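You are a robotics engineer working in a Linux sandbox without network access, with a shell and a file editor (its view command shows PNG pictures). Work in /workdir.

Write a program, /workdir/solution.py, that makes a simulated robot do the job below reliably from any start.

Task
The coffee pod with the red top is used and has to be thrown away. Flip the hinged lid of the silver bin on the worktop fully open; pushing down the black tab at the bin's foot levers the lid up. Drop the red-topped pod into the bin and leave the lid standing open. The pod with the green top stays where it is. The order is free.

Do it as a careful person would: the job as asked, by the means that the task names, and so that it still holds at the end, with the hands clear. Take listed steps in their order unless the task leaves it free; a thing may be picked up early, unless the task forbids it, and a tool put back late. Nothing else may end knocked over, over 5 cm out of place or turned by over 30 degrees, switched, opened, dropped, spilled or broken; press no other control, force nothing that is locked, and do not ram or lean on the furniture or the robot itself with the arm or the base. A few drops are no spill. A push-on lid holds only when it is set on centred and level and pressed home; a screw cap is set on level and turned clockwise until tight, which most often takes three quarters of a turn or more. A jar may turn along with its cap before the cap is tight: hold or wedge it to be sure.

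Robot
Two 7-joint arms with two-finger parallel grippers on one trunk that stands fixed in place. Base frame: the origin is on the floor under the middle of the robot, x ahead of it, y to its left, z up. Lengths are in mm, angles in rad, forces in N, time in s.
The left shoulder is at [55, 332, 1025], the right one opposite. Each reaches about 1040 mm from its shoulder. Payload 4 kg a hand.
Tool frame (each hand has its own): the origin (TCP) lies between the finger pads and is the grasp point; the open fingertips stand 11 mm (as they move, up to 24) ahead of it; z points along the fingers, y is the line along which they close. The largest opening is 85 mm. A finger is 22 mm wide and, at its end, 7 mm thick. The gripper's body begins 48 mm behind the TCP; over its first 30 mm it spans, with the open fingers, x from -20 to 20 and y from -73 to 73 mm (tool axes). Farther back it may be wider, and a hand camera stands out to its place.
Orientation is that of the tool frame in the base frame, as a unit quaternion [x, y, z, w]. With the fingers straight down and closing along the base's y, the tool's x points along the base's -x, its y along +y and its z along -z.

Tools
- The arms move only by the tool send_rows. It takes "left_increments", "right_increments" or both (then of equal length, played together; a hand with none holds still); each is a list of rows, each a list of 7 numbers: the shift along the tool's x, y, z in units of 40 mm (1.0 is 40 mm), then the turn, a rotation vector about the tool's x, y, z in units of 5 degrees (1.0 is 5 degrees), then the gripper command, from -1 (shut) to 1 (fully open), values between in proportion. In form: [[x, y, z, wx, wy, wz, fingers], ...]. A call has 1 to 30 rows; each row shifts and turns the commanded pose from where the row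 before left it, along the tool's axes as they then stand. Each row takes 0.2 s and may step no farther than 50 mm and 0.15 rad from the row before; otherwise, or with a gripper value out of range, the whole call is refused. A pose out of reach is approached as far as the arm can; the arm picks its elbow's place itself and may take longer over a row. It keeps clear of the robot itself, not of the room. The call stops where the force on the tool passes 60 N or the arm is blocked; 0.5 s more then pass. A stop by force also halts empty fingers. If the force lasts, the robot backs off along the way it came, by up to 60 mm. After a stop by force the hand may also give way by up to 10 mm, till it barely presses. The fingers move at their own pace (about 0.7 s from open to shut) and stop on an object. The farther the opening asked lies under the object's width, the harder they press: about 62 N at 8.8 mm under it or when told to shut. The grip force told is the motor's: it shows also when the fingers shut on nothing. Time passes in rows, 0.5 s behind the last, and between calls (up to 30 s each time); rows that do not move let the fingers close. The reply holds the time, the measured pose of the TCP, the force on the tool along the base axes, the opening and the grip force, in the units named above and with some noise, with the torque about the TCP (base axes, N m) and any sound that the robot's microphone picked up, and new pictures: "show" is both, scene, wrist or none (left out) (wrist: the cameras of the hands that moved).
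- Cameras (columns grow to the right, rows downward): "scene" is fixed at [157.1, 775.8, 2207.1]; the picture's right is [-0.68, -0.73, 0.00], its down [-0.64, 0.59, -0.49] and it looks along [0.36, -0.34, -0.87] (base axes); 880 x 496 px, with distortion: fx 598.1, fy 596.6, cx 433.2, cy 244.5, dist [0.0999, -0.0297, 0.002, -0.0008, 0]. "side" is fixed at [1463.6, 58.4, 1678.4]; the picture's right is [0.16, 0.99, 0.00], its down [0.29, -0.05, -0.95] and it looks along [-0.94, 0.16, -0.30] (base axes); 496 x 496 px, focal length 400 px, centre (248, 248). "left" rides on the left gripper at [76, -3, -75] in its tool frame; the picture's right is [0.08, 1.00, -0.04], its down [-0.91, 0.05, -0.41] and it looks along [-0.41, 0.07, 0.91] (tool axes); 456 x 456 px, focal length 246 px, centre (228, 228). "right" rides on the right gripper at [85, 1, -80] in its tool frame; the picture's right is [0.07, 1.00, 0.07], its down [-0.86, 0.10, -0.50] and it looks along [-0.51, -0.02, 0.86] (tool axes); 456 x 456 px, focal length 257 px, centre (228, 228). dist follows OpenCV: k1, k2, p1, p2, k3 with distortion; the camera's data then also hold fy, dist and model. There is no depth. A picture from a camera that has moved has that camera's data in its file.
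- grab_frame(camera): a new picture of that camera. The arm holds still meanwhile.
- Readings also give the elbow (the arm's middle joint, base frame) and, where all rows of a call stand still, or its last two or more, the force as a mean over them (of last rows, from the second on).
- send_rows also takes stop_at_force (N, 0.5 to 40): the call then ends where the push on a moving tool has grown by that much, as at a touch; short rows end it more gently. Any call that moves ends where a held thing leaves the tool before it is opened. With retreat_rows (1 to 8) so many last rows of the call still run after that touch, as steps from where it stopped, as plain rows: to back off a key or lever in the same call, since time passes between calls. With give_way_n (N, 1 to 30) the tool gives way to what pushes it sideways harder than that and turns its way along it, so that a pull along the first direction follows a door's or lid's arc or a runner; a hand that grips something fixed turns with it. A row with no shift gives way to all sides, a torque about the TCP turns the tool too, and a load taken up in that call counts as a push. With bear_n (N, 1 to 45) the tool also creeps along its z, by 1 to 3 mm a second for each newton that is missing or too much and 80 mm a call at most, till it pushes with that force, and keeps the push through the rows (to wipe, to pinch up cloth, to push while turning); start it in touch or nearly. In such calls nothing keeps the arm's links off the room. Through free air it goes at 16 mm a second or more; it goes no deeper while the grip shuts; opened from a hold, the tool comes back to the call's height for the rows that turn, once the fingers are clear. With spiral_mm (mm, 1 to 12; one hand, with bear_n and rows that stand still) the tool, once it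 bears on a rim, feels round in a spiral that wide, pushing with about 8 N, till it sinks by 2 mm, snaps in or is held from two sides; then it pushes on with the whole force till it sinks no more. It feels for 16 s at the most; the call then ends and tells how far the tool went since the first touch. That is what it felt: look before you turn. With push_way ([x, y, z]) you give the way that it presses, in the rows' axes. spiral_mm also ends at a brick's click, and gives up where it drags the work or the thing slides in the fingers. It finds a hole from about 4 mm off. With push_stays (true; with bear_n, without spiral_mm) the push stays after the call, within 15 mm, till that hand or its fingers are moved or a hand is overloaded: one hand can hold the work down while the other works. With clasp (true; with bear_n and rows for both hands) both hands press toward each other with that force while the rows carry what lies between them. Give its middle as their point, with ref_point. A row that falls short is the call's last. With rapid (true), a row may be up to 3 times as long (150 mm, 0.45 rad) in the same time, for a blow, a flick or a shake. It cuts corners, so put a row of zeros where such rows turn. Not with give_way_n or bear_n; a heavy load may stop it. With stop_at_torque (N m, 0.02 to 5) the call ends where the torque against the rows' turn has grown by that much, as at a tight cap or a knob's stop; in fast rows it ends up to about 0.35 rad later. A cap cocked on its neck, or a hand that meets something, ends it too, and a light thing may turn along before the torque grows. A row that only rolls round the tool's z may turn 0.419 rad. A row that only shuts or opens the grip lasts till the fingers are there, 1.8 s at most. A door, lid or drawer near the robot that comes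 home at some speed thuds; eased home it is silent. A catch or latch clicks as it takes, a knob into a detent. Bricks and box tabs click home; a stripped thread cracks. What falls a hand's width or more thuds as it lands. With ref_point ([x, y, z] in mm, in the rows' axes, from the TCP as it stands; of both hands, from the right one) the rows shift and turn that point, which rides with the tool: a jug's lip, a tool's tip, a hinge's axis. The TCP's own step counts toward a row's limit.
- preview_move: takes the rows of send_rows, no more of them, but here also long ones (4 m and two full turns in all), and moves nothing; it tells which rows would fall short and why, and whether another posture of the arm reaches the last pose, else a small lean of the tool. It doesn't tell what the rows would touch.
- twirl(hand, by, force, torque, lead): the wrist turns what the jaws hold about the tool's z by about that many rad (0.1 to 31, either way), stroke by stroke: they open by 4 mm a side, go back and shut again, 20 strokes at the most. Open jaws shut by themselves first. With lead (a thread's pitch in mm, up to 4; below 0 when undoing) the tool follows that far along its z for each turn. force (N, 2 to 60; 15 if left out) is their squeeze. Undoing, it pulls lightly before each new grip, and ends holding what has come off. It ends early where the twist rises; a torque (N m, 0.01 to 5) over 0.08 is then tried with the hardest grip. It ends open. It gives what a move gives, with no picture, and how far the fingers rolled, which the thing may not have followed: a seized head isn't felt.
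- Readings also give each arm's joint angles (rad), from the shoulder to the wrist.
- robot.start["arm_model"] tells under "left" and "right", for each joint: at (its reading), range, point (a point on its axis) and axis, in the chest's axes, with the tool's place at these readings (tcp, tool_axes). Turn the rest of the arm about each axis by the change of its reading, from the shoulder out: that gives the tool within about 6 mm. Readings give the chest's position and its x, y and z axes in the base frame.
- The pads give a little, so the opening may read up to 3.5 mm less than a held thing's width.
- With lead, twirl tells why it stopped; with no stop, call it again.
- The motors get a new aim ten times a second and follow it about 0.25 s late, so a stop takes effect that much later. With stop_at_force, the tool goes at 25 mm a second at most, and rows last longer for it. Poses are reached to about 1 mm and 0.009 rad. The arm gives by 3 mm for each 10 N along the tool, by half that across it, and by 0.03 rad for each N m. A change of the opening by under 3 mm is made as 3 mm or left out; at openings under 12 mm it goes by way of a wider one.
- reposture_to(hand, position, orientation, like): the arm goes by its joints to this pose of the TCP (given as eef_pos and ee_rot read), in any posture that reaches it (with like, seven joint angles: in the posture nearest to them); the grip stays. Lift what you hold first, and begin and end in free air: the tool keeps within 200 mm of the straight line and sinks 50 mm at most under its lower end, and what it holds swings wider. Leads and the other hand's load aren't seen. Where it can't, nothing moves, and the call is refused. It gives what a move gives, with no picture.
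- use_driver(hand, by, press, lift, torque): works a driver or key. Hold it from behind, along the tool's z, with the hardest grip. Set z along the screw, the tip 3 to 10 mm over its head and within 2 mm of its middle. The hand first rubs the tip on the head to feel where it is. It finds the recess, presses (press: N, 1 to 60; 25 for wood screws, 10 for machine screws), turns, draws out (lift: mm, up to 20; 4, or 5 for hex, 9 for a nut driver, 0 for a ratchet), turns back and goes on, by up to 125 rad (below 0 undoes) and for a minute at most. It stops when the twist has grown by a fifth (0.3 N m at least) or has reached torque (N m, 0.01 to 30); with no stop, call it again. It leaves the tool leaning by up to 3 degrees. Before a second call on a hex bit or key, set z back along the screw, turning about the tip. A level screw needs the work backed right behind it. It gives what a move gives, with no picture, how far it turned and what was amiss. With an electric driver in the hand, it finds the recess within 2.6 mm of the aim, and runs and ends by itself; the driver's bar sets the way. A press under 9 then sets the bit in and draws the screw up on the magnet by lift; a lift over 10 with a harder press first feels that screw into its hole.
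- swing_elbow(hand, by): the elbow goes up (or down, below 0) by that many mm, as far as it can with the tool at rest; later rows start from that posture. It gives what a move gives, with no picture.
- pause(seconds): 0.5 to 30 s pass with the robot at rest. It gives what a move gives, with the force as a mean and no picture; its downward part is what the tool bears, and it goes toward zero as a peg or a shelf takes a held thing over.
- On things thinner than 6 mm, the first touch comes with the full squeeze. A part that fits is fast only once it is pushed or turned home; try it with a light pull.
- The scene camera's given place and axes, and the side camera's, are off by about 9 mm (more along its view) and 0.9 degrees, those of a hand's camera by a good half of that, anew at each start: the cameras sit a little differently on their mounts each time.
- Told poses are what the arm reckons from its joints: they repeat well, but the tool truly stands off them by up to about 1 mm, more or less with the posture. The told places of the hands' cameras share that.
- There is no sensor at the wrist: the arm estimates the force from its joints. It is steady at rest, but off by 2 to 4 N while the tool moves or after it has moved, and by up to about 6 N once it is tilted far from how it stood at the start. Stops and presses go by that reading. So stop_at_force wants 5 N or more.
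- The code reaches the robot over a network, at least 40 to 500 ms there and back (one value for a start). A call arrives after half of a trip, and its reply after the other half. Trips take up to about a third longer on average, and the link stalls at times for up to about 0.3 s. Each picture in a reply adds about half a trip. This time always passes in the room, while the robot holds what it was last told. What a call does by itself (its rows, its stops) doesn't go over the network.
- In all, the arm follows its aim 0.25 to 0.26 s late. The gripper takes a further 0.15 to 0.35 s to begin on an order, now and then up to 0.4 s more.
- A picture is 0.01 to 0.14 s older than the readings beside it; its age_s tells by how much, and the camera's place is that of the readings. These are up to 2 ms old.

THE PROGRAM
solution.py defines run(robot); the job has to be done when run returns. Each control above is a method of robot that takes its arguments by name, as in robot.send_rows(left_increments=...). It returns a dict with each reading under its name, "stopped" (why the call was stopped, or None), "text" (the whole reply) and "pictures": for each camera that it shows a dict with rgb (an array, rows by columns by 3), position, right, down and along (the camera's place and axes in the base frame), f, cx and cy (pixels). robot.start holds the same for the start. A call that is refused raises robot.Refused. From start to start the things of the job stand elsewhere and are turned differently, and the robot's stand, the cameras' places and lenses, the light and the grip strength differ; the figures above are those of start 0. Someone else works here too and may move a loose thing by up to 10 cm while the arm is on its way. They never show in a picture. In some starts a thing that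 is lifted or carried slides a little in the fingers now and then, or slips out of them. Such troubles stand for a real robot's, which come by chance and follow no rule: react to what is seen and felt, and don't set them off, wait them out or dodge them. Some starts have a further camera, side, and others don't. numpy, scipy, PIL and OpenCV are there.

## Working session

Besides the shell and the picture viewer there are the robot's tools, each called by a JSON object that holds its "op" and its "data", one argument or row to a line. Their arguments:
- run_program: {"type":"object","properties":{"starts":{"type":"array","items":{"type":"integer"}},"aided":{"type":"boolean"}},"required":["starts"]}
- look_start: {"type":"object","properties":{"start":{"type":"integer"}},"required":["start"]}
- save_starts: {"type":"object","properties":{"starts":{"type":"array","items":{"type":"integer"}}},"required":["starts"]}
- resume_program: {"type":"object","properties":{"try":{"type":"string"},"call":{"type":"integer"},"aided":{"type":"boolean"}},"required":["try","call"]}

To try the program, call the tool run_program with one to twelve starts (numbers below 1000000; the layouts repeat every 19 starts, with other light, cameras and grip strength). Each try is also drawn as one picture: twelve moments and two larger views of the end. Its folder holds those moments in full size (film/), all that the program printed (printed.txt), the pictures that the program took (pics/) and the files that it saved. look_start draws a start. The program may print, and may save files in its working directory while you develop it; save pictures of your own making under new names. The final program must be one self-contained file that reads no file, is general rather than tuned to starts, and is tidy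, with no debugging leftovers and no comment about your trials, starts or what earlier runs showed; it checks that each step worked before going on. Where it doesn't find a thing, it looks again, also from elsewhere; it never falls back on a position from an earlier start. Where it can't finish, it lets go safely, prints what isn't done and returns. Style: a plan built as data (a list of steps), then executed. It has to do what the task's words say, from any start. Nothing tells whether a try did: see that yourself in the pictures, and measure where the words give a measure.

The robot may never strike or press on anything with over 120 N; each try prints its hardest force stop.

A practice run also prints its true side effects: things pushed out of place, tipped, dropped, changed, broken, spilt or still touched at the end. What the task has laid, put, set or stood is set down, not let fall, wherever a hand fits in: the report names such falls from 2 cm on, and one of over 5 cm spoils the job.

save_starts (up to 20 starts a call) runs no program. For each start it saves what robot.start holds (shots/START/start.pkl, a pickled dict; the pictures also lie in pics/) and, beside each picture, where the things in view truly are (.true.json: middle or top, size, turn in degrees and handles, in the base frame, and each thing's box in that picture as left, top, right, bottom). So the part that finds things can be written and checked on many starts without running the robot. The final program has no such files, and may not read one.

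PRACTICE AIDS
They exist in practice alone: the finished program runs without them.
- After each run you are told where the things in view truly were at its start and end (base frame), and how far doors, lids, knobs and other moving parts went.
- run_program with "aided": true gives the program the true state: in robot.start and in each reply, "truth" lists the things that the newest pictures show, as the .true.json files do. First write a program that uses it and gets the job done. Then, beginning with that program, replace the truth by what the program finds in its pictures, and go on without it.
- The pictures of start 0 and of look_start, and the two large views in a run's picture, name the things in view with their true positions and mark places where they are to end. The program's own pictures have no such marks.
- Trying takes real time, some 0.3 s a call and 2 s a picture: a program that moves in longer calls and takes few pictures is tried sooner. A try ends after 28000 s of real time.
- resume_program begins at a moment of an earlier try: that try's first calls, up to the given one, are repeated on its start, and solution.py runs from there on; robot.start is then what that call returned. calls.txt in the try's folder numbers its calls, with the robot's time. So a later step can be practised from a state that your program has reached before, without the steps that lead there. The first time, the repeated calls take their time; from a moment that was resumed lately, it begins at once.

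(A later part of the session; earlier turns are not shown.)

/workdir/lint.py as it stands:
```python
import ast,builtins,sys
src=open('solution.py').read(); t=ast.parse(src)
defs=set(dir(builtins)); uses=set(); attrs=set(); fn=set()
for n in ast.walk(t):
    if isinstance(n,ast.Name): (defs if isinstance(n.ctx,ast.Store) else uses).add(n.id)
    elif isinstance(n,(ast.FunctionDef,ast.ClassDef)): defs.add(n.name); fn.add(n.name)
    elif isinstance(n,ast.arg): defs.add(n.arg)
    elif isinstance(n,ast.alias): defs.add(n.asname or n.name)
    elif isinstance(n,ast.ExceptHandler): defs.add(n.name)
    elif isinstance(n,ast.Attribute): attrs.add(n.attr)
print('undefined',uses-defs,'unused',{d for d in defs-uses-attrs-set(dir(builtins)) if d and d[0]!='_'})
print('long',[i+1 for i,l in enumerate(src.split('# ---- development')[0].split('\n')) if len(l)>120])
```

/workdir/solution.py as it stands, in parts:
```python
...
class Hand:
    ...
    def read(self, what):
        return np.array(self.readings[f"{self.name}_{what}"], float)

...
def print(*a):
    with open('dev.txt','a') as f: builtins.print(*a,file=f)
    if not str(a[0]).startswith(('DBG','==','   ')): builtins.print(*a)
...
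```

View /workdir/v/b.png

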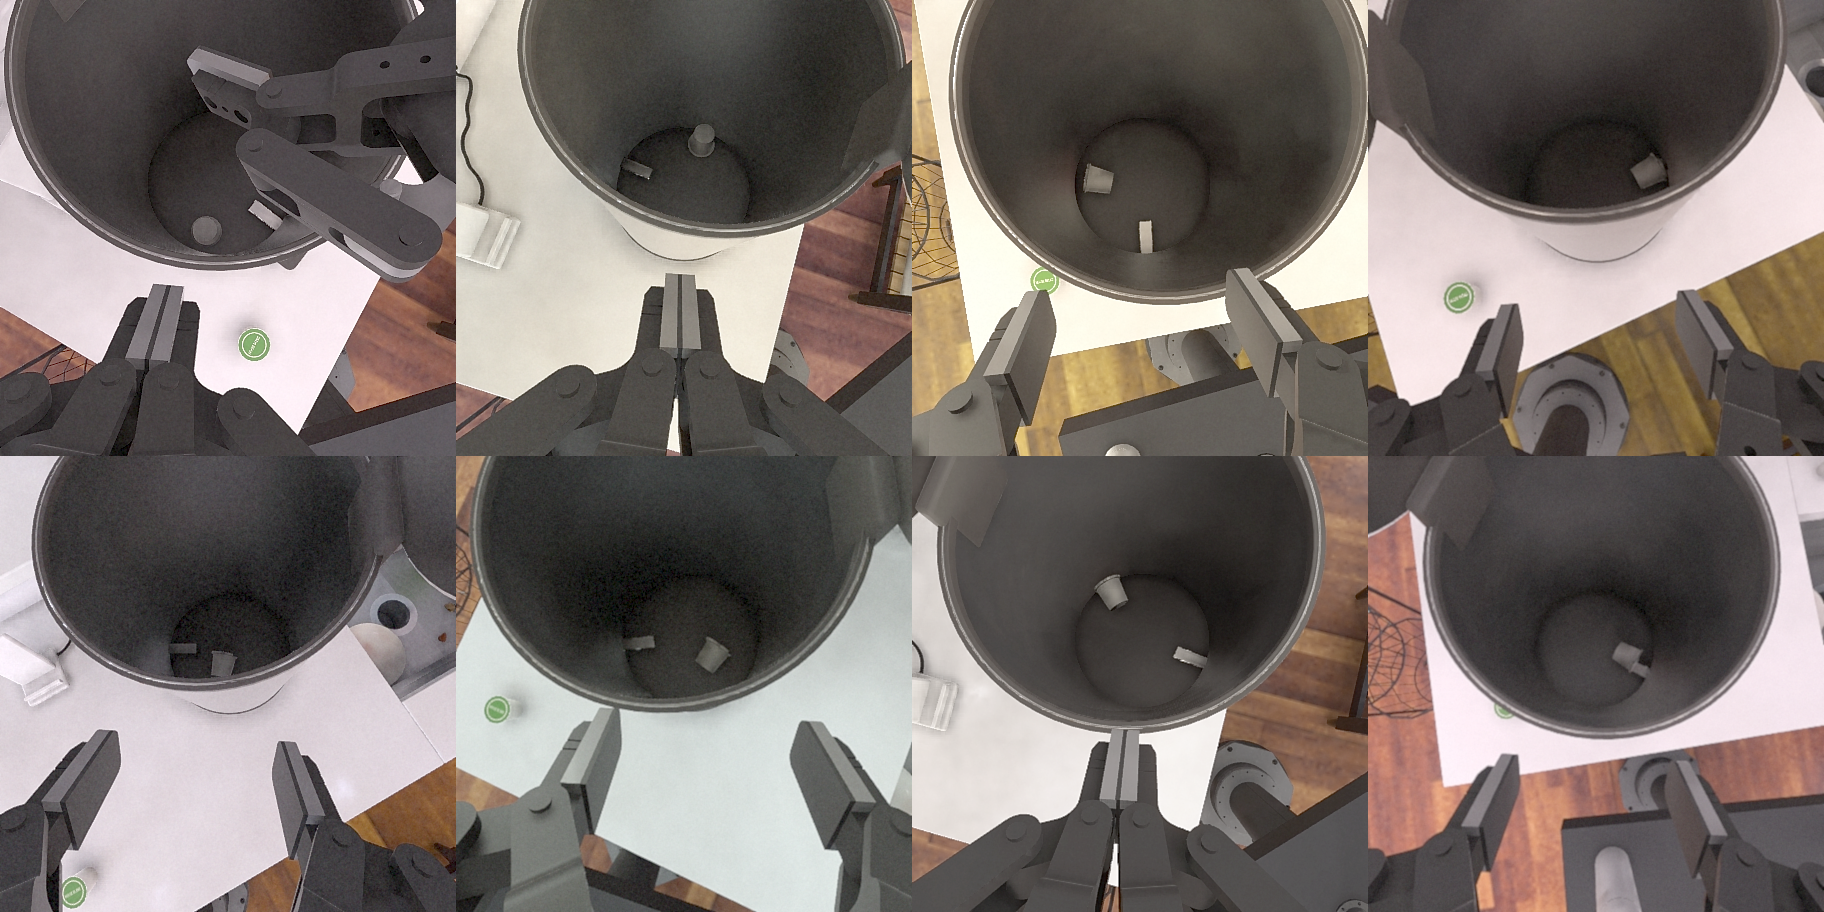

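View /workdir/v/a.png

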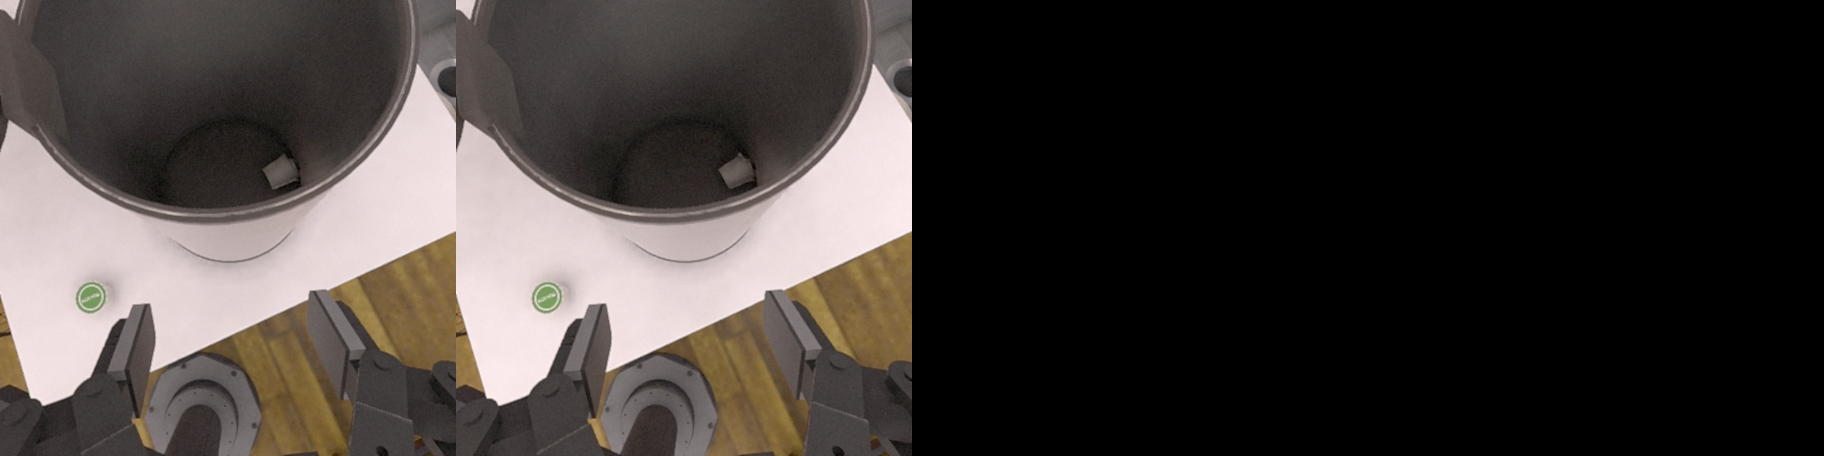

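```bash
cd /workdir && cat src/20_geom.py src/30_arm.py src/60_view.py
```

```text
# ---------------------------------------------------------------------------------- geometry

def norm(v):
    return np.linalg.norm(v, axis=-1)


def unit(v):
    return v / np.maximum(norm(v), 1e-9)[..., None]


def turn(rotvec):
    return Rotation.from_rotvec(rotvec).as_matrix()


def turn_between(a, b):
    """Rotation vector, in base axes, that takes orientation a to b."""
    return Rotation.from_matrix(b @ np.swapaxes(a, -1, -2)).as_rotvec()


def direction(heading, rise):
    heading, rise = np.broadcast_arrays(heading, rise)
    return np.stack([np.cos(rise) * np.cos(heading), np.cos(rise) * np.sin(heading), np.sin(rise)], -1)


def aimed(z, roll):
    """Tool orientations with the fingers along z. At roll 0 they close level, camera on top."""
    level = unit(np.cross(z, UP) + [0, 1e-6, 0])
    y = np.cos(roll)[:, None] * level + np.sin(roll)[:, None] * np.cross(z, level)
    return np.stack([np.cross(y, z), y, z], -1)


def box_distance(points, low, high):
    excess = np.maximum(np.subtract(low, points), points - high)
    return norm(np.maximum(excess, 0)) + np.minimum(excess.max(-1), 0)


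def drum_distance(points, radius, low, high, bore=-np.inf):
    """Distance from an upright cylinder or tube round the z axis."""
    r, z = np.hypot(points[..., 0], points[..., 1]), points[..., 2]
    out, over = np.maximum(r - radius, bore - r), np.maximum(low - z, z - high)
    return np.hypot(np.maximum(out, 0), np.maximum(over, 0)) + np.minimum(np.maximum(out, over), 0)


@dataclass
class Frame:
    origin: np.ndarray
    axes: np.ndarray
    scale: float = 1.0

    def to_base(self, points):
        return self.origin + self.scale * np.asarray(points) @ self.axes.T

    def to_local(self, points):
        return (points - self.origin) @ self.axes / self.scale


def lid_frame(bin_frame, angle):
    """Origin in the middle of the lid, level with the hinge; x toward its lip, z out of its dome."""
    tilt = turn([0, -angle, 0])
    middle = HINGE - HINGE[0] * tilt[:, 0]
    return Frame(bin_frame.to_base(middle), bin_frame.axes @ tilt, bin_frame.scale)


def hidden_by_bin(bin_frame, lid_angle, eyes, points):
    """Whether the bin's wall or lid lies between the eyes and the points."""
    eyes, points = np.broadcast_arrays(eyes, points)
    start, way = bin_frame.to_local(eyes), (points - eyes) @ bin_frame.axes / bin_frame.scale
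    a, b = (way[..., :2] ** 2).sum(-1) + 1e-9, (way[..., :2] * start[..., :2]).sum(-1)
    square = b * b - a * ((start[..., :2] ** 2).sum(-1) - (BIN_RADIUS - 2) ** 2)
    hidden = np.zeros(a.shape, bool)
    for sign in (-1, 1):
        t = (sign * np.sqrt(np.maximum(square, 0)) - b) / a
        hidden |= (square > 0) & (t > 0) & (t < 1) & (start[..., 2] + t * way[..., 2] < BIN_HEIGHT)
    lid = lid_frame(bin_frame, lid_angle)
    start, end = lid.to_local(eyes), lid.to_local(points)
    for height, radius in ((0, LID_RADIUS), (12, LID_RADIUS - 6), (26, 75)):
        t = (height - start[..., 2]) / (end[..., 2] - start[..., 2] + 1e-9)
        hidden |= (t > 0) & (t < 1) & (norm((start + t[..., None] * (end - start))[..., :2]) < radius)
    return hidden


# -------------------------------------------------------------------------------- kinematics

def fingertip(opening):
    """How far the fingertips stand ahead of the TCP."""
    return 24.0 - 13.0 * (opening / OPEN) ** 2


class Arm:
    """Kinematics of one arm and its shape as balls. All methods work on batches."""
    PADS = 4        # the first balls of the hand are the finger pads
    # The balls of the upper arm and the forearm: between which joints, how far along, and their radii.
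    LINKS = ((1, 3, 0.25, 55), (1, 3, 0.42, 55), (1, 3, 0.6, 57), (1, 3, 0.8, 66), (1, 3, 1.0, 78),
             (3, 5, 0.2, 63), (3, 5, 0.4, 52), (3, 5, 0.6, 48), (3, 5, 0.8, 50))

    def __init__(self, name, start):
        model = start["arm_model"][name]
        chest = Frame(np.array(start["chest position"]), np.array(start["chest axes"]).T)
        self.name = name
        self.zero = np.array(model["at"])
        self.low, self.high = np.array(model["range"]).T
        self.points = chest.to_base(model["point"] + [model["tcp"]])
        self.axes = unit(np.array(model["axis"]) @ chest.axes.T)
        self.tool = Rotation.from_matrix(chest.axes @ np.array(model["tool_axes"]).T).as_matrix()
        self.shoulder = self.points[1]
        camera = start["pictures"][name]
        self.eye = (camera["position"] - self.points[7]) @ self.tool
        self.gaze = unit(camera["along"] - 0.18 * camera["down"]) @ self.tool

    def chain(self, q):
        """Points on the joints with the TCP last, the joints' axes, and the tool's orientation."""
        rot = np.broadcast_to(np.eye(3), (len(q), 3, 3))
        points, axes = [np.broadcast_to(self.points[0], (len(q), 3))], []
        for j, axis in enumerate(self.axes):
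            angle = (q[:, j] - self.zero[j])[:, None, None]
            k = np.cross(np.eye(3), axis)
            axes.append(rot @ axis)
            rot = rot @ (np.eye(3) + np.sin(angle) * k + (1 - np.cos(angle)) * (k @ k))
            points.append(points[-1] + rot @ (self.points[j + 1] - self.points[j]))
        return np.stack(points, 1), np.stack(axes, 1), rot @ self.tool

    def pose(self, q):
        points, _, rot = self.chain(q)
        return points[:, 7], rot

    def solve(self, q, pos, rot, rounds):
        """Postures near q that put the tool at the poses, and by about how many mm they miss them."""
        for left in range(rounds, -1, -1):
            points, axes, now = self.chain(q)
            error = np.hstack([(pos - points[:, 7]) / 300, turn_between(now, rot)])
            if not left:
                return q, 300 * norm(error)
            jac = np.concatenate([np.cross(axes, points[:, 7:] - points[:, :7]) / 300, axes], 2)
            gram = np.swapaxes(jac, 1, 2) @ jac + 0.002 * np.eye(6)
            step = (jac @ np.linalg.solve(gram, error[..., None]))[..., 0]
            step /= np.maximum(np.abs(step).max(1, keepdims=True) / 0.6, 1)
            q = np.clip(q + step, self.low + 0.04, self.high - 0.04)

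    def to_ends(self, q):
        return np.minimum(q - self.low, self.high - q).min(1)

    def slack(self, q):
        """How far postures are from the joints' ends and from a stretched elbow."""
        return np.minimum(self.to_ends(q), (q[:, 3] - 0.2) * 0.7)

    def sway(self, q):
        """How far each link may stray in rows, where the arm moves its elbow to get away from a joint's end."""
        shares = [t if b == 3 else 1 - t for _, b, t, _ in self.LINKS]
        return np.outer(np.clip(200 * (0.6 - self.to_ends(q)), 10, 45), shares)

    def swivel(self, q):
        """How far the elbow is swung from straight over the line between shoulder and wrist."""
        points = self.chain(q)[0] - self.shoulder
        across = unit(np.cross(points[:, 5], points[:, 3])) * unit(np.cross(points[:, 5], UP))
        return np.arccos(across.sum(1).clip(-1, 1))

    def hand_balls(self, pos, rot, opening, load=0.0):
        tip, half = fingertip(opening), opening / 2
        pairs = [(0, half + 2, tip - 10, 12), (0, half + 4, tip - 28, 13), (0, half + 20, tip - 50, 19),
                 (0, 42 + 0.3 * half, -58, 24), (0, 45, -88, 25), (55, 24, -155, 30)]
        balls = [(x, side * y, z, r) for x, y, z, r in pairs for side in (-1, 1)]
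        balls += [(0, 0, -72, 34), (0, 0, -110, 44), (0, 0, -150, 46), (0, 0, -190, 46), (0, 0, -230, 46),
                  (0, 0, -270, 50), (0, 0, -310, 56), (*(self.eye + [3, 0, -10]), 30), (52, 0, -108, 22),
                  (-38, 0, -88, 22), (-38, 0, -112, 22)]
        if load:
            balls.append((0, 0, 10, load))
        balls = np.array(balls, float)
        return pos[:, None] + balls[:, :3] @ np.swapaxes(rot, 1, 2), balls[:, 3]

    def balls(self, q, opening, load=0.0):
        points, _, rot = self.chain(q)
        hand, radii = self.hand_balls(points[:, 7], rot, opening, load)
        links = np.stack([points[:, a] * (1 - t) + points[:, b] * t for a, b, t, _ in self.LINKS], 1)
        return np.concatenate([hand, links], 1), np.r_[radii, [link[3] for link in self.LINKS]]


@dataclass
class Space:
    """What one arm has to keep clear of."""
    arm: Arm
    worktop: Frame
    basket: tuple           # the corners of the patch in which its middle lies, in the worktop's frame
    bin: Frame
    lid_angles: tuple       # every angle that the lid may take meanwhile
    others: tuple           # centres and radii of balls: the other arm, the pods
    opening: float = OPEN
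    load: float = 0.0       # radius of what the hand holds
    doubt: float = 0.0      # how far the bin may be from where it is thought to be
    pedal: float = 45.0     # the height of the pedal
    touching: bool = False  # the pads may touch the bin and come close to the worktop

    def gap(self, centres, radii):
        """The least distance of each set of balls from anything."""
        on_top, in_bin = self.worktop.to_local(centres), self.bin.to_local(centres)
        near = [drum_distance(in_bin, BIN_RADIUS, 0, BIN_HEIGHT, bore=BIN_RADIUS - 12),
                box_distance(in_bin, (120, -47, 0), (176, 47, self.pedal)),
                box_distance(in_bin, (-135, -37, 305), (-115, 37, 360))]
        for angle in self.lid_angles:
            in_lid = lid_frame(self.bin, angle).to_local(centres)
            near += [drum_distance(in_lid, LID_RADIUS, -4, 18), drum_distance(in_lid, 105, -4, LID_DOME),
                     box_distance(in_lid, (120, -37, 0), (145, 37, 8))]
        near = np.minimum(np.min(near, 0) * self.bin.scale - self.doubt, on_top[..., 2])
        if self.touching:
            near[:, :Arm.PADS] += 40
        rest = [box_distance(on_top, *box) for box in FITTINGS.values()]
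        rest += [box_distance(centres, *box) for box in TRUNK]
        in_basket = on_top - np.clip(on_top, *self.basket)
        rest += [drum_distance(in_basket, BASKET_BOW[0] + 10, -200, BASKET_RIM[1] + 15),
                 drum_distance((in_basket - BASKET_BOW[1] * UP)[..., [0, 2, 1]], BASKET_BOW[0] + 15, -15, 15)]
        others, sizes = self.others
        squares = (centres ** 2).sum(-1)[..., None] + (others ** 2).sum(-1) - 2 * centres @ others.T
        rest.append((np.sqrt(np.maximum(squares, 0)) - sizes).min(-1))
        return (np.minimum(near, np.min(rest, 0)) - radii).min(1)

    def hand_clearance(self, pos, rot):
        return self.gap(*self.arm.hand_balls(pos, rot, self.opening, self.load))

    def clearance(self, q, in_rows=False):
        centres, radii = self.arm.balls(q, self.opening, self.load)
        hand = slice(0, len(radii) - len(Arm.LINKS))
        own = drum_distance(centres[:, hand] - self.arm.shoulder, 75, -400, 90) - radii[hand]
        if in_rows:
            radii = radii + np.pad(self.arm.sway(q), ((0, 0), (hand.stop, 0)))
        room = np.minimum(self.gap(centres, radii), own.min(1))
        if self.load:       # what is carried stays over the worktop, in case it slips
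            room = np.minimum(room, 20 + 0.3 * self.inland(centres[:, hand][:, -1]))
        return room

    def inland(self, points):
        """How far the points are from being over the worktop's edges or the sink."""
        x, y, _ = np.moveaxis(self.worktop.to_local(points), -1, 0)
        return np.min([x, -y, y - SINK[1][1]], 0)

    def carrying_cost(self, path):
        """The length of a path, which counts for more near an edge."""
        return (norm(np.diff(path, axis=0)) * (0.04 + 0.5 * np.exp(-self.inland(path[1:]) / 150))).sum(0)


# ---------------------------------------------------------------------------------- pictures

def sample(image, pixels):
    """Values of an image between its pixels; zero outside it."""
    flat = np.clip(pixels.reshape(-1, 2), -9, 9000).astype(np.float32)
    grid = np.pad(flat, ((0, 1024 - len(flat) % 1024), (0, 0))).reshape(-1, 1024, 2)
    values = cv2.remap(image, grid, None, cv2.INTER_LINEAR).reshape(-1, *image.shape[2:])
    return values[:len(flat)].reshape(pixels.shape[:-1] + image.shape[2:])


def blur(image, sigma):
    return cv2.GaussianBlur(image, (0, 0), sigma)


def slope(image, sigma):
    """The gradient, scaled so that a sharp step shows about its own height."""
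    smooth = blur(image, sigma) * (0.33 * np.hypot(sigma, 1)).astype(np.float32)
    return np.dstack([cv2.Sobel(smooth, -1, 1, 0), cv2.Sobel(smooth, -1, 0, 1)])


class View:
    """A picture, its camera, and where the robot's own arms are in the way."""

    def __init__(self, name, picture, arms):
        self.name = name
        self.rgb = picture["rgb"].astype(np.float32) / 255
        self.grey = self.rgb.mean(2)
        self.told = Frame(np.array(picture["position"], float),
                          np.array([picture["right"], picture["down"], picture["along"]], float).T)
        self.frame = self.told
        self.focal = np.array([picture["f"], picture.get("fy", picture["f"])])
        self.centre = np.array([picture["cx"], picture["cy"]]) - 0.5
        self.lens = np.array(picture.get("dist", np.zeros(5)), float)
        self.free_depth = np.full(self.grey.shape, 1e4, np.float32)
        self.free_depth[[0, 1, -2, -1]] = self.free_depth[:, [0, 1, -2, -1]] = 0
        self.mask_out(*arms)

    def mask_out(self, centres, radii):
        coarse = np.stack(np.meshgrid(*(np.arange(1.5, n, 4) for n in self.grey.shape[::-1])), -1)
        offsets = centres - self.frame.origin
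        radii = radii + 3 + 0.01 * norm(offsets)
        offsets, radii = offsets[norm(offsets) > radii + 5], radii[norm(offsets) > radii + 5]
        along = self.rays(coarse) @ offsets.T
        depth = np.where((along > 0) & (norm(offsets) ** 2 - along ** 2 < radii ** 2), along - radii, 1e4).min(-1)
        depth = cv2.resize(depth.astype(np.float32), self.grey.shape[::-1], interpolation=cv2.INTER_NEAREST)
        self.free_depth = np.minimum(self.free_depth, depth)

    def correct(self, error):
        """Allow for the camera sitting off its told place by a shift and a turn in its own axes."""
        self.frame = Frame(self.told.to_base(error[:3]), self.told.axes @ turn(error[3:]))

    def project(self, points):
        local = self.frame.to_local(points)
        x, y = (local[..., i] / np.maximum(local[..., 2], 1) for i in (0, 1))
        k1, k2, p1, p2, k3 = self.lens
        r = np.minimum(x * x + y * y, 2.0)
        gain = 1 + r * (k1 + r * (k2 + r * k3)) + 2 * (p1 * np.clip(y, -2, 2) + p2 * np.clip(x, -2, 2))
        return np.stack([x * gain + p2 * r, y * gain + p1 * r], -1) * self.focal + self.centre

    def rays(self, pixels):
        flat = ((pixels - self.centre) / self.focal).reshape(-1, 1, 2)
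        flat = cv2.undistortPoints(flat, np.eye(3), self.lens).reshape(pixels.shape)
        return unit(flat @ self.frame.axes[:, :2].T + self.frame.axes[:, 2])

    def shows(self, points):
        """Whether the points are in the picture and not behind an arm."""
        return sample(self.free_depth, np.round(self.project(points))) > norm(points - self.frame.origin)

    def pixels_per_mm(self, point):
        return self.focal[0] / max(self.frame.to_local(point)[2], 50)

    def outline(self, frame, solid, spacing=4.0):
        """Points round the outline of a convex solid, in its own frame, and their outward normals."""
        pixels = self.project(frame.to_base(solid))
        if np.abs(pixels).max() > 3000:
            return np.zeros((0, 3)), np.zeros((0, 2))
        hull = cv2.convexHull(pixels.astype(np.float32), returnPoints=False)[:, 0]
        hull = np.r_[hull, hull[0]]
        sides = np.diff(pixels[hull], axis=0)
        run = np.r_[0, np.cumsum(norm(sides))]
        at = np.arange(spacing / 2, run[-1], spacing)
        points = np.stack([np.interp(at, run, solid[hull, i]) for i in range(3)], -1)
        return points, unit(sides[np.searchsorted(run, at) - 1, ::-1] * [1, -1])


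def edge_match(gradient, pixels, normals, contrast):
    """How clearly, from 0 to 1, an edge of that contrast runs across each normal."""
    g = sample(gradient, pixels)
    strength = np.abs((g * normals).sum(-1)) - 2 * np.abs((g * normals[..., ::-1]) @ [1, -1])
    return np.clip(strength / contrast, 0, 1)


def edge_offsets(image, pixels, normals, signs, reach):
    """How far along each normal the best edge lies, and its contrast. Sign 1 means darker inside."""
    steps = np.arange(-reach - 1, reach + 1.01, 0.5)
    profile = sample(image, pixels[:, None] + steps[:, None] * normals[:, None])
    rise = profile[:, 4:] - profile[:, :-4]
    rise = np.where(signs[:, None] == 0, np.abs(rise), rise * signs[:, None])
    steps, rows = steps[2:-2], np.arange(len(rise))
    peak = np.argmax(rise * (1 - 0.5 * (steps / reach) ** 2), 1).clip(1, len(steps) - 2)
    before, top, after = (rise[rows, peak + k] for k in (-1, 0, 1))
    shift = 0.25 * (after - before) / np.maximum(2 * top - before - after, 1e-4)
    return steps[peak] + shift.clip(-0.5, 0.5), np.where(np.abs(shift) < 1, top, 0)


def ring(radius, z):
    return direction(np.linspace(0, 2 * PI, 72, endpoint=False), 0.0) * radius + z * UP


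def tab(inner, outer, half_width, corner, low, high, rise=0.0):
    """A plate with rounded corners that sticks out along x."""
    rim = ring(corner, 0)[1::2]
    rim[:, 0] += np.where(rim[:, 0] > 0, outer - corner, inner + corner)
    rim[:, 1] += np.sign(rim[:, 1]) * (half_width - corner)
    rim[:, 2] = rise * (rim[:, 0] - (inner + outer) / 2)
    return np.r_[rim + low * UP, rim + high * UP]
```

```bash
cd /workdir && cat src/65_find.py src/70_belief.py
```

```text
# ------------------------------------------------------------------------ searching a picture

PEDAL = tab(126.0, 174.5, 47.0, 11.0, 37.0, 43.5)
LIP = tab(110.0, 144.0, 35.3, 8.6, 350.0, 356.6)
KNUCKLE = tab(-124.3, -119.4, 34.8, 1.0, 312.0, 359.0)
# Edges of the bin's black bands, and whether it is darker (1) or brighter (-1) above them.
BANDS = ((ring(124.5, 3.0), 1), (ring(122.3, 27.5), -1), (ring(123.5, 338.0), 1))
LID_SHELL = np.r_[ring(124.5, 346), ring(125, 358), ring(108, 372), ring(65, 378.8), ring(10, 380)]
LEVER = ((60, -12, 0), (125, 12, 45))
POD_TOP = ring(POD_RADIUS, POD_HEIGHT)
POD_CUP = np.r_[ring(17.3, -POD_HEIGHT / 2), ring(22.0, POD_HEIGHT / 2)]
# The cup and its axis: either way up, and on its side with its top facing every way.
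FALLEN_PODS = [(POD_CUP * [1, 1, sign] + POD_HEIGHT / 2 * UP, sign * UP) for sign in (1, -1)] + [
    (POD_CUP @ (turn(heading * UP) @ turn([0, 1.43, 0])).T + 20 * UP, direction(heading, 0.0))
    for heading in np.arange(24) * PI / 12]


def grid(centre, span, step, axes=np.eye(3)):
    """A level square of points, [along x, along y]."""
    line = np.arange(-span, span + step / 2, step)
    return centre + line[:, None, None] * axes[:, 0] + line[None, :, None] * axes[:, 1]


def ground_colour(view, centre):
    """The colour of the pale worktop round a place on it."""
    points = grid(centre, 280, 10).reshape(-1, 3)
    colours = sample(view.rgb, view.project(points))[view.shows(points)]
    if len(colours) < 20:
        colours = view.rgb[::8, ::8].reshape(-1, 3)
    pale = colours.min(1)
    return np.median(colours[pale >= np.percentile(pale, 60)], 0)


def search_bin(view, centre, span, scales):
    """The foot of the upright drum, with its dark bands, that fits the picture best."""
    step = 7.0 if span > 200 else 4.0
    feet = grid(centre, span, step).reshape(-1, 1, 3)
    feet = feet[view.shows(feet + np.outer([0, 170, 345], UP)).any(1) | (span < 200)]
    gradient = slope(np.sqrt(view.grey), np.clip(0.5 * step * view.pixels_per_mm(centre), 1, 2.5))
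    to_eye = view.frame.origin - feet
    facing = np.arctan2(to_eye[..., 1], to_eye[..., 0])
    half = np.arccos(np.minimum(BIN_RADIUS / norm(to_eye[..., :2]), 0.9))
    near, all_round = facing + half * np.linspace(-0.9, 0.9, 18), facing + np.linspace(-3, 3, 28)
    best = (-np.inf, None, None)
    for scale in scales:
        def response(bearing, radius, z, sign, upright=False):
            points = feet + scale * (radius * direction(bearing, 0.0) + np.multiply.outer(z, UP))
            pixels = view.project(points)
            tangent = unit(view.project(points + (UP if upright else direction(bearing + PI / 2, 0.0))) - pixels)
            g = sample(gradient, pixels)
            across = g[..., 1] * tangent[..., 0] - g[..., 0] * tangent[..., 1]
            strength = (sign * across if sign else np.abs(across)) - 2 * np.abs((g * tangent).sum(-1))
            return np.clip(strength / 0.12, 0, 1).sum(1)

        score = (response(near, 124.5, 3.0, 1) + response(near, 122.3, 27.5, -1) + response(near, 123.5, 338.0, 1)
                 + response(all_round, 126.5, 353.0, 0)
                 + sum(response(facing + side * half, 122.3, np.linspace(50, 320, 9), 0, True) for side in (-1, 1)))
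        if score.max() > best[0]:
            best = (score.max(), feet[score.argmax(), 0], scale)
    return best[1:]


def heading_evidence(view, bin_frame, lid_angle, headings):
    """For each heading of the bin, how well its dark pedal, lip and hinge agree with the picture."""
    shade = blur(view.grey, 0.8) / ground_colour(view, bin_frame.origin).mean()
    evidence = np.zeros(len(headings))
    for k, heading in enumerate(headings):
        frame = replace(bin_frame, axes=turn(heading * UP))
        for solid, weight in ((PEDAL, 1.5), (LIP, lid_angle == 0), (KNUCKLE, lid_angle == 0)):
            size = view.pixels_per_mm(frame.to_base(solid[0]))
            points, normals = view.outline(frame, solid, 6 * size)
            clear = norm(points[:, :2]) > (128 if solid is LIP else 123)
            points, normals = frame.to_base(points[clear]), normals[clear]
            seen = view.shows(points) & ~hidden_by_bin(frame, lid_angle, view.frame.origin, points)
            pixels, reach = view.project(points[seen]), normals[seen] * max(7 * size, 2.5)
            inside, outside = sample(shade, pixels - reach), sample(shade, pixels + reach)
            evidence[k] += weight * (np.clip((outside - inside) / 0.3, -0.5, 1)
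                                     - np.clip((inside - 0.45) / 0.2, 0, 1)).sum()
    return evidence


def lid_evidence(view, bin_frame, angles):
    """For each angle of the lid, how well its outline and the bare part of the rim agree with the picture."""
    def outline(frame, solid):
        points, normals = view.outline(frame, solid, 6 * view.pixels_per_mm(frame.to_base(solid.mean(0))))
        spots = frame.to_base(points)
        pixels = view.project(spots)
        return points, pixels, normals, (edge_match(gradient, pixels, normals, 0.06) - 0.3) * view.shows(spots)

    gradient = slope(np.sqrt(view.grey), 1.2)
    shut = lid_frame(Frame(np.zeros(3), np.eye(3)), 0.0)
    _, rim, _, on_rim = outline(bin_frame, ring(BIN_RADIUS - 1, BIN_HEIGHT))
    evidence = np.zeros(len(angles))
    for k, angle in enumerate(angles):
        lid = lid_frame(bin_frame, angle)
        _, shell, normals, on_shell = outline(lid, shut.to_local(LID_SHELL))
        lip, _, _, on_lip = outline(lid, shut.to_local(LIP))
        bare = (((rim[:, None] - shell) * normals).sum(-1) > 3).any(1)
        evidence[k] = on_shell.sum() + on_lip[norm(lip[:, :2]) > 128].sum() + on_rim[bare].sum()
    return evidence


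def search_worktop(views, bin_frame):
    """The worktop's free corner, from its front edge, its end and the rim of the sink."""
    step, span = 8.0, 1200.0
    x, y = np.meshgrid(np.arange(-64, 600, step), np.arange(-1400, 72, step), indexing="ij")
    x, y = x + step / 2, y + step / 2
    top = (x > 0) & (y < 0) & (box_distance(np.dstack([x, y, 0 * x]), *SINK) > 0)
    border = ndimage.maximum_filter(top, 15) & ~ndimage.minimum_filter(top, 15)
    template = (np.where(top, 1, -1) * np.where(border, 1, 0.15)).astype(np.float32)
    points = grid(bin_frame.origin, span, step)
    plan = np.zeros(points.shape[:2], np.float32)
    for view in views:
        tint = blur(view.rgb, 1.0) / ground_colour(view, bin_frame.origin)
        pale = np.clip((tint.min(2) - np.maximum(0.78 * tint.max(2), 0.62)) / 0.1, -1, 1).astype(np.float32)
        weight = seen_from_above(view, bin_frame, 0, points) * (1 if view.name == "scene" else 0.4)
        plan += weight * sample(pale, view.project(points))
    plan = plan.clip(-1, 1)

    def fit(heading):
        axes = turn(heading * UP)
        turned = grid(np.zeros(3), span, step, axes)
        score = cv2.matchTemplate(sample(plan, (turned[..., 1::-1] + span) / step), template, cv2.TM_CCORR)
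        corners = bin_frame.origin + turned[:len(score), :score.shape[1]] - axes @ [x[0, 0], y[0, 0], 0]
        bears_bin = box_distance((bin_frame.origin - corners) @ axes, (90, SINK[1][1] + 90, -1), (600, -90, 1)) < 0
        score[~bears_bin | (corners @ axes[:, 0] < 150)] = -np.inf      # the robot stands before the front edge
        return score.max(), heading, Frame(corners[np.unravel_index(score.argmax(), score.shape)], axes)

    rough = max(map(fit, np.radians(np.arange(-90, 120, 3.0))), key=lambda found: found[0])[1]
    return max(map(fit, rough + np.radians(np.arange(-3, 3.1, 0.5))), key=lambda found: found[0])[2]


def search_basket(views, worktop):
    """The patch beyond the worktop's end in which the wire basket's middle lies, in the worktop's frame."""
    radius, middle = BASKET_BOW
    bow = direction(0.0, np.linspace(0, PI, 24)) * radius + middle * UP
    legs = [[side * radius, 0, z] for side in (-1, 1) for z in np.linspace(-150, middle, 8)]
    wires = np.r_[bow, legs, ring(*BASKET_RIM)[::2]]
    places = grid(np.array([290.0, 175.0, 0.0]), 78, 4).reshape(-1, 3)
    points = worktop.to_base(places[:, None] + wires)
    score = np.zeros(len(places))
    for view in views:
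        size = view.pixels_per_mm(points.mean((0, 1)))
        width = 2 * int(6 * size + 1.5) + 1
        thin = cv2.morphologyEx(np.log(blur(view.rgb.max(2), 0.6) + 0.05), cv2.MORPH_BLACKHAT, np.ones((width, width)))
        thin = np.minimum(thin, 0.8)
        thin = blur(thin, max(5 * size, 1)) - blur(thin, 40 * size)
        score += (sample(thin, view.project(points)) * view.shows(points)).mean(1)
    likely = places[score >= min(score.max() - 0.05, 0.8 * score.max())] if score.max() > 0.1 else places
    return likely.min(0), likely.max(0)


def hue_match(rgb, colour):
    """How purely red or green white-balanced pixels are, from 0 to 1."""
    r, g, b = np.moveaxis(rgb, -1, 0)
    if colour == "red":
        return np.clip((r - np.maximum(g, b) - 0.7 * np.maximum(g - b, 0)) / (r + 0.08) / 0.55, 0, 1)
    return np.clip((g - np.maximum(r, b)) / (g + 0.08) / 0.25, 0, 1)


def over_worktop(worktop, height, step):
    """A grid of points at that height, and which of them have worktop under them."""
    points = grid(worktop.to_base([320, -450, height]), 540, step, worktop.axes)
    local = worktop.to_local(points)
    return points, (box_distance(local, (0, -1000, 0), (680, 0, 99)) < 12) & (box_distance(local, *SINK) > -18)


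def search_pod(view, colour, worktop, bin_frame, lid_angle):
    """The foot of the pod that stands on the worktop with that colour on top, or None."""
    step = 3.0
    tops, allowed = over_worktop(worktop, POD_HEIGHT, step)
    allowed &= view.shows(tops) & ~hidden_by_bin(bin_frame, lid_angle, view.frame.origin, tops)
    if colour == "green":       # not to be taken for the green mug in the sink
        allowed &= box_distance(worktop.to_local(tops), *SINK) > 90
    if not allowed.any():
        return None
    white = ground_colour(view, tops[allowed].mean(0) - POD_HEIGHT * UP)
    match = hue_match(sample(blur(view.rgb, 0.7), view.project(tops)) / white, colour).astype(np.float32)
    offsets = grid(np.zeros(3), 45, step)
    far, sector = norm(offsets), (np.arctan2(offsets[..., 1], offsets[..., 0]) * 3 // PI) % 6

    def mean_over(mask):
        return cv2.filter2D(match, -1, (mask / mask.sum()).astype(np.float32))

    inside = np.sort([mean_over((far < 22) & (sector == k)) for k in range(6)], 0)
    around = np.sort([mean_over((far > 28) & (far < 42) & (sector == k)) for k in range(6)], 0)
    score = (0.7 * inside.mean(0) + 0.3 * inside[0] - 0.6 * around.mean(0) - 0.8 * around[2]) * allowed
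    best = np.unravel_index(score.argmax(), score.shape)
    return tops[best] - POD_HEIGHT * UP if score[best] > 0.33 else None


def resting_places(worktop, bin_frame, green, step):
    """Wherever the middle of a pod may lie on the worktop."""
    middles, allowed = over_worktop(worktop, POD_HEIGHT / 2, step)
    middles = middles[allowed]
    gaps = [norm(middles - green) - 35, norm(middles - bin_frame.origin) - BIN_RADIUS]
    gaps += [box_distance(worktop.to_local(middles), *box) for box in FITTINGS.values()]
    return middles[np.min(gaps, 0) > 10]


def seen_from_above(view, bin_frame, lid_angle, points):
    steep = unit(view.frame.origin - points)[..., 2] > 0.5
    return steep & view.shows(points) & ~hidden_by_bin(bin_frame, lid_angle, view.frame.origin, points)


def search_fallen_pod(views, middles, bin_frame, lid_angle, earlier=()):
    """The likeliest foot of a red pod that has fallen over, how well it fits, and its axis.

    Its pale cup stands out from the soft shadow round it. Edges that the same cameras showed earlier don't count.
    """
    def in_sight(view, points):
        return seen_from_above(view, bin_frame, lid_angle, points)

    def edges_of(view):
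        tint = blur(view.rgb, 0.5) / ground_colour(view, bin_frame.origin)
        pale = tint.mean(2) + 0.8 * np.clip(2 * hue_match(tint, "red") - 0.4, 0, 1) * (tint[..., 0] > 0.45)
        return -slope(pale, 0.9) * (cv2.erode(pale, np.ones((5, 5))) > 0.25)[..., None]

    def fit(edges, pixels, normals):
        paler_inside = (sample(edges, pixels) * normals).sum(-1) > 0
        return edge_match(edges, pixels, normals, 0.05) * np.where(paler_inside, 1, 0.3) - 0.25

    def roundness(view, edges):
        """How much of a pod-sized lump shows round each of the middles."""
        pixels, spokes = view.project(middles)[:, None], ring(1, 0)[::6, :2]
        size = view.focal[0] / np.maximum(view.frame.to_local(middles)[:, 2, None, None], 50)
        rings = [fit(edges, pixels + radius * size * spokes, spokes) for radius in range(18, 33, 2)]
        return np.max(rings, 0).mean(1) * in_sight(view, middles)

    def likeness(solid, foot):
        """Where near that foot the solid's outline fits best, and how well."""
        feet, score = grid(foot, 10, 2).reshape(-1, 1, 3), 0.0
        for view, edges in zip(views, all_edges):
            size = view.pixels_per_mm(foot)
            points, normals = view.outline(Frame(foot, np.eye(3)), solid, 5 * size)
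            pixels = view.project(feet + points)
            match = np.max([fit(edges, pixels + play * size * normals, normals) for play in (-0.7, 0, 0.7)], 0)
            score = score + (match * in_sight(view, foot + points)).sum(1) / max(len(points), 1)
        return feet[score.argmax(), 0], score.max()

    all_edges = [edges_of(view) for view in views]
    for edges, view in zip(all_edges, earlier):
        edges[norm(edges - edges_of(view)) < 0.5 * norm(edges)] = 0
    promise, found = sum(map(roundness, views, all_edges)), []
    for _ in range(6):
        middle = middles[promise.argmax()]
        promise[norm(middles - middle) < 15] = -np.inf
        found += [(*likeness(solid, middle - POD_HEIGHT / 2 * UP), axis) for solid, axis in FALLEN_PODS]
    return max(found, key=lambda match: match[1])


def pod_shows_in_bin(view, bin_frame):
    """Whether something pale lies on the bin's dark floor, besides the pedal's lever."""
    def without_specks(size, unseen):
        disc = cv2.getStructuringElement(cv2.MORPH_ELLIPSE, (size, size))
        return cv2.morphologyEx(np.where(seen, shade, unseen), cv2.MORPH_OPEN, disc)

    local = grid(30 * UP, 120, 2.0)
    points, eye = bin_frame.to_base(local), bin_frame.to_local(view.frame.origin)
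    at_mouth = local + (eye - local) * (BIN_HEIGHT - 30) / (eye[2] - 30)
    seen = (norm(local[..., :2]) < 116) & (box_distance(local, *LEVER) > 6) & view.shows(points)
    seen &= (norm(at_mouth[..., :2]) < BIN_RADIUS - 14) & (eye[2] > BIN_HEIGHT)
    shade = np.log(sample(blur(view.rgb.max(2), 0.8), view.project(points)) + 0.03)
    return (without_specks(9, -9) - without_specks(33, 9)).max() > 0.4


# -------------------------------------------------------------------- what is known of the scene

@dataclass
class Model:
    """How a thing shows in a picture."""
    image: np.ndarray
    indices: list       # the quantities that its place depends on
    frame_at: object    # state -> its frame
    parts: tuple        # convex solids, each with the sign of its contrast
    usable: object      # state, solid, points on its outline -> which of them can be seen


@dataclass
class Match:
    """A model fitted to a picture."""
    mean: np.ndarray
    cov: np.ndarray
    share: float = 0.0      # of the outline in view, what lies on an edge
    count: int = 0          # how many points of it do
    surprise: float = 0.0   # squared distance from the belief, in standard deviations


class Belief:
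    """A Kalman filter over where the things stand and how each camera sits on its mount."""
    LEVEL, BIN, HEADING, SCALE, POD_SCALE = [0], [1, 2], [3], [4], [5]
    PODS = {"red": [6, 7], "green": [8, 9]}
    CAMERAS = {name: list(range(10 + 6 * k, 16 + 6 * k)) for k, name in enumerate(("scene", "side", "left", "right"))}
    HEADINGS = np.radians(np.arange(0, 360, 2.5))

    def __init__(self):
        fixed, hand = [8, 8, 18, 0.013, 0.013, 0.013], [4, 4, 9, 0.008, 0.008, 0.008]
        self.mean = np.r_[WORKTOP_HEIGHT, 700, 0, 0, 1, 1, np.zeros(28)]
        self.cov = np.diag(np.r_[9, 1e3, 1e3, 3, 0.025, 0.025, [1e3] * 4, fixed, fixed, hand, hand] ** 2)
        self.heading_votes = {}     # by the place that they were seen from
        self.found = set()
        self.lid = 0.0
        self.fallen_axis = None     # of the red pod, once it has fallen
        self.worktop = self.basket = None

    def bin_at(self, state):
        x, y, heading, scale = state[self.BIN + self.HEADING + self.SCALE]
        return Frame(np.array([x, y, state[0]]), turn(heading * UP), scale)

    def pod_at(self, state, colour):
        return Frame(state[self.PODS[colour] + self.LEVEL], np.eye(3), state[self.POD_SCALE[0]])

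    @property
    def bin(self):
        return self.bin_at(self.mean)

    def pod(self, colour):
        return self.pod_at(self.mean, colour)

    def doubt(self, indices):
        return np.sqrt(self.cov[indices, indices].sum())

    def assume(self, indices, values, spreads):
        """Forget what was known of these quantities."""
        self.mean[indices] = values
        self.cov[indices] = self.cov[:, indices] = 0
        self.cov[indices, indices] = np.square(spreads)

    def align(self, view):
        view.correct(self.mean[self.CAMERAS[view.name]])
        return view

    def admit(self, view):
        """Take up a new picture: no camera's told place is quite as steady as its mount."""
        camera = self.CAMERAS[view.name]
        self.cov[camera, camera] += np.square([0.6, 0.6, 0.6, 0.001, 0.001, 0.001])
        return self.align(view)

    def allow_for_nudge(self):
        """The bin has been touched, and may have slid a little."""
        self.cov[self.BIN + self.HEADING, self.BIN + self.HEADING] += np.square([3, 3, 0.01])

    def feel_level(self, offset):
        """Take into account that a touch found the worktop so much higher than it was believed to be."""
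        level = self.LEVEL[0]
        gain = self.cov[:, level] / (self.cov[level, level] + 1.5 ** 2)
        self.mean, self.cov = self.mean + gain * offset, self.cov - np.outer(gain, self.cov[level])

    def fit(self, view, model, guess, reaches=(6, 4, 2.5, 2)):
        """Match a thing's outlines to the edges in a picture, beginning at a guess of the state."""
        camera = self.CAMERAS[view.name]
        indices, state = model.indices + camera, guess.copy()
        prior, spread = self.cov[np.ix_(indices, indices)], self.cov[:, indices]

        def pixels_at(trial, points):
            view.correct(trial[camera])
            return view.project(model.frame_at(trial).to_base(points))

        for reach in reaches:
            view.correct(state[camera])
            outlines = [view.outline(model.frame_at(state), solid, 3.0) for solid, _ in model.parts]
            keep = [model.usable(state, solid, points) for (solid, _), (points, _) in zip(model.parts, outlines)]
            points, normals = (np.concatenate([o[i][k] for o, k in zip(outlines, keep)]) for i in (0, 1))
            signs = np.repeat([sign for _, sign in model.parts], [k.sum() for k in keep])
            if len(points) < 8:
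                self.align(view)
                return Match(guess, self.cov)
            pixels = pixels_at(state, points)
            offsets, contrast = edge_offsets(model.image, pixels, normals, signs, reach)
            jac = np.stack([((pixels_at(state + 1e-4 * np.eye(len(state))[i], points) - pixels) * normals).sum(1)
                            for i in indices], 1) / 1e-4
            wanted = offsets + jac @ (state - self.mean)[indices]
            trust = np.clip(contrast / 0.1 - 0.2, 0, 1) / (0.25 * (1 + len(points) / 25))
            residual = offsets / reach
            for _ in range(4):
                weighted = jac.T * (trust / (1 + (residual / 0.8) ** 2))
                gain = np.linalg.solve(np.eye(len(indices)) + weighted @ jac @ prior, weighted)
                residual = wanted - jac @ prior @ gain @ wanted
            state = self.mean + spread @ gain @ wanted
        self.align(view)
        cov = self.cov - spread @ gain @ jac @ spread.T
        hits = (np.abs(residual) < 1.2) & (contrast > 0.035)
        return Match(state, (cov + cov.T) / 2, hits.mean(), hits.sum(), (gain @ wanted) @ prior @ (gain @ wanted))

    def accept(self, view, match):
        self.mean, self.cov = match.mean, match.cov
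        self.align(view)

    def locate(self, view, model, guess, place, least):
        """Fit a thing where it is believed to be, else at the guess. Returns the match, or None."""
        def good(match):
            return match.share > 0.55 and match.count >= least and match.surprise < 35

        stayed = max((self.fit(view, model, start) for start in (self.mean, guess)), key=lambda m: good(m) * m.share)
        if good(stayed):
            return stayed
        before = Match(self.mean.copy(), self.cov.copy())
        self.assume(place, guess[place], [60, 60])
        moved = self.fit(view, model, guess)
        if good(moved) and moved.share > 0.7:
            return moved
        self.accept(view, before)
        return None

    def see_bin(self, view):
        """Take the bin in a picture into account. Returns whether it was seen."""
        def usable(state, solid, points):
            frame = self.bin_at(state)
            spots, eye = frame.to_base(points * [1.015, 1.015, 1]), frame.to_local(view.frame.origin)
            keep = view.shows(spots) & ~hidden_by_bin(frame, self.lid, view.frame.origin, spots)
            keep &= sample(brightest, view.project(spots)) > 0.45
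            if solid is PEDAL or solid is LIP:
                return keep & (norm(points[:, :2]) > 132)
            if solid is KNUCKLE:
                return keep & (np.abs(points[:, 1]) > 33)
            facing = (unit(eye - points)[:, :2] * unit(points[:, :2])).sum(1)
            return keep & (facing > 0.12) & (eye[2] > solid[0, 2] + 30)

        self.align(view)
        known, guess, before = "bin" in self.found, self.mean.copy(), self.bin
        brightest = cv2.dilate(view.grey, np.ones((9, 9))) / ground_colour(view, before.origin).mean()
        span, scales = (140, [before.scale]) if known else (1000, [0.96, 1, 1.04])
        foot, scale = search_bin(view, before.origin, span, scales)
        guess[self.BIN + self.SCALE] = foot[0], foot[1], scale
        model = Model(blur(np.sqrt(view.grey), 0.7), self.LEVEL + self.BIN + self.SCALE, self.bin_at, BANDS, usable)
        match = self.locate(view, model, guess, self.BIN, 40)
        if not match:
            return False
        if self.doubt(self.BIN) > 50:       # it has been moved, and may have been turned
            self.heading_votes = {place: votes / 4 for place, votes in self.heading_votes.items()}
            self.assume(self.HEADING, self.mean[self.HEADING], 0.08)
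        if self.lid == 0 or "heading" not in self.found:
            view.correct(match.mean[self.CAMERAS[view.name]])
            self.vote_on_heading(view, self.bin_at(match.mean))
        if "heading" in self.found:
            match.mean[self.HEADING] = self.mean[self.HEADING]
            tabs = ((PEDAL, 1), (LIP, 1), (KNUCKLE, 1)) if self.lid == 0 else ((PEDAL, 1),)
            model = replace(model, indices=model.indices + self.HEADING, parts=BANDS + tabs)
            match = self.fit(view, model, match.mean, (4, 3, 2))
        self.accept(view, match)
        self.found.add("bin")
        return True

    def vote_on_heading(self, view, bin_frame):
        """Settle roughly which way the pedal points, once the pictures agree on it."""
        place = tuple(np.round(view.told.origin / 60))
        self.heading_votes[place] = heading_evidence(view, bin_frame, self.lid, self.HEADINGS)
        votes = sum(self.heading_votes.values())
        best = self.HEADINGS[votes.argmax()]
        if votes.max() > votes[np.cos(self.HEADINGS - best) < 0.9].max(initial=0) + 6:
            if "heading" not in self.found or np.cos(best - self.mean[self.HEADING]) < np.cos(0.08):
                self.assume(self.HEADING, best, 0.08)
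                self.found.add("heading")

    def see_lid(self, views):
        """Measure the lid's angle. Returns whether the pictures showed it."""
        angles = np.radians(np.arange(0, 99, 0.5))
        evidence = sum(lid_evidence(self.align(view), self.bin, angles) for view in views)
        best = ndimage.gaussian_filter1d(evidence, 1).argmax()
        rival = evidence[np.abs(angles - angles[best]) > 0.12].max()
        if evidence[best] < max(rival, 0) + 10:
            return False
        self.lid = angles[best] if angles[best] > 0.06 else 0.0
        return True

    def see_pod(self, view, colour):
        """Take the pod with that colour on top into account. Returns whether it was seen."""
        def usable(state, _, points):
            spots = self.pod_at(state, colour).to_base(points)
            return view.shows(spots) & ~hidden_by_bin(self.bin, self.lid, view.frame.origin, spots)

        foot = search_pod(self.align(view), colour, self.worktop, self.bin, self.lid)
        if foot is None:
            return False
        guess, place = self.mean.copy(), self.PODS[colour]
        guess[place] = foot[:2]
        red, green, blue = np.moveaxis(blur(view.rgb, 0.7) / ground_colour(view, foot), 2, 0)
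        image = (green + blue) / 2 - red if colour == "red" else 2 * (red + blue) - 4 * green
        model = Model(image, self.LEVEL + self.POD_SCALE + place, lambda state: self.pod_at(state, colour),
                      ((POD_TOP, 1),), usable)
        match = self.locate(view, model, guess, place, 6)
        if match:
            self.accept(view, match)
            self.found.add(colour)
        return bool(match)

    def resting_places(self, step):
        return resting_places(self.worktop, self.bin, self.pod("green").origin, step)

    def guess_fallen_pod(self, views, earlier=()):
        """The likeliest foot of the fallen pod, how much better it fits than anything by chance, and its axis."""
        views = [self.align(view) for view in views]
        foot, score, axis = search_fallen_pod(views, self.resting_places(5), self.bin, self.lid, earlier)
        return foot, score - (0.2 if earlier else norm(foot - views[0].frame.origin) / 1000), axis

    def see_fallen_pod(self, view):
        """Take the red pod into account, whichever way it lies. Returns whether it was seen."""
        foot, margin, axis = self.guess_fallen_pod([view])
        if margin < 0.05 or "green" not in self.found:
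            return False
        self.assume(self.PODS["red"], foot[:2], [3, 3])
        self.found.add("red")
        self.fallen_axis = axis
        return True
```

```bash
cd /workdir && cat src/[1-9]*.py > solution.py && python - <<'E'
s=open('solution.py').read().rstrip('\n')+'\n'
open('solution.py','w').write(s)
E
python lint.py; python -c "import solution; print(solution.run)"; grep -n -i -E "DBG|pickle|open\(|truth|start [0-9]|trial|debug" solution.py; wc solution.py; md5sum solution.py; cp solution.py final_candidate1.py
```

```text
undefined set() unused set()
long []
<function run at 0x7f8abc82f2e0>
1200:        def pixels_at(trial, points):
1201:            view.correct(trial[camera])
1202:            return view.project(model.frame_at(trial).to_base(points))
 1846 10828 91773 solution.py
0bb56d20ed9848cbab57570fcc9f28ba  solution.py
```

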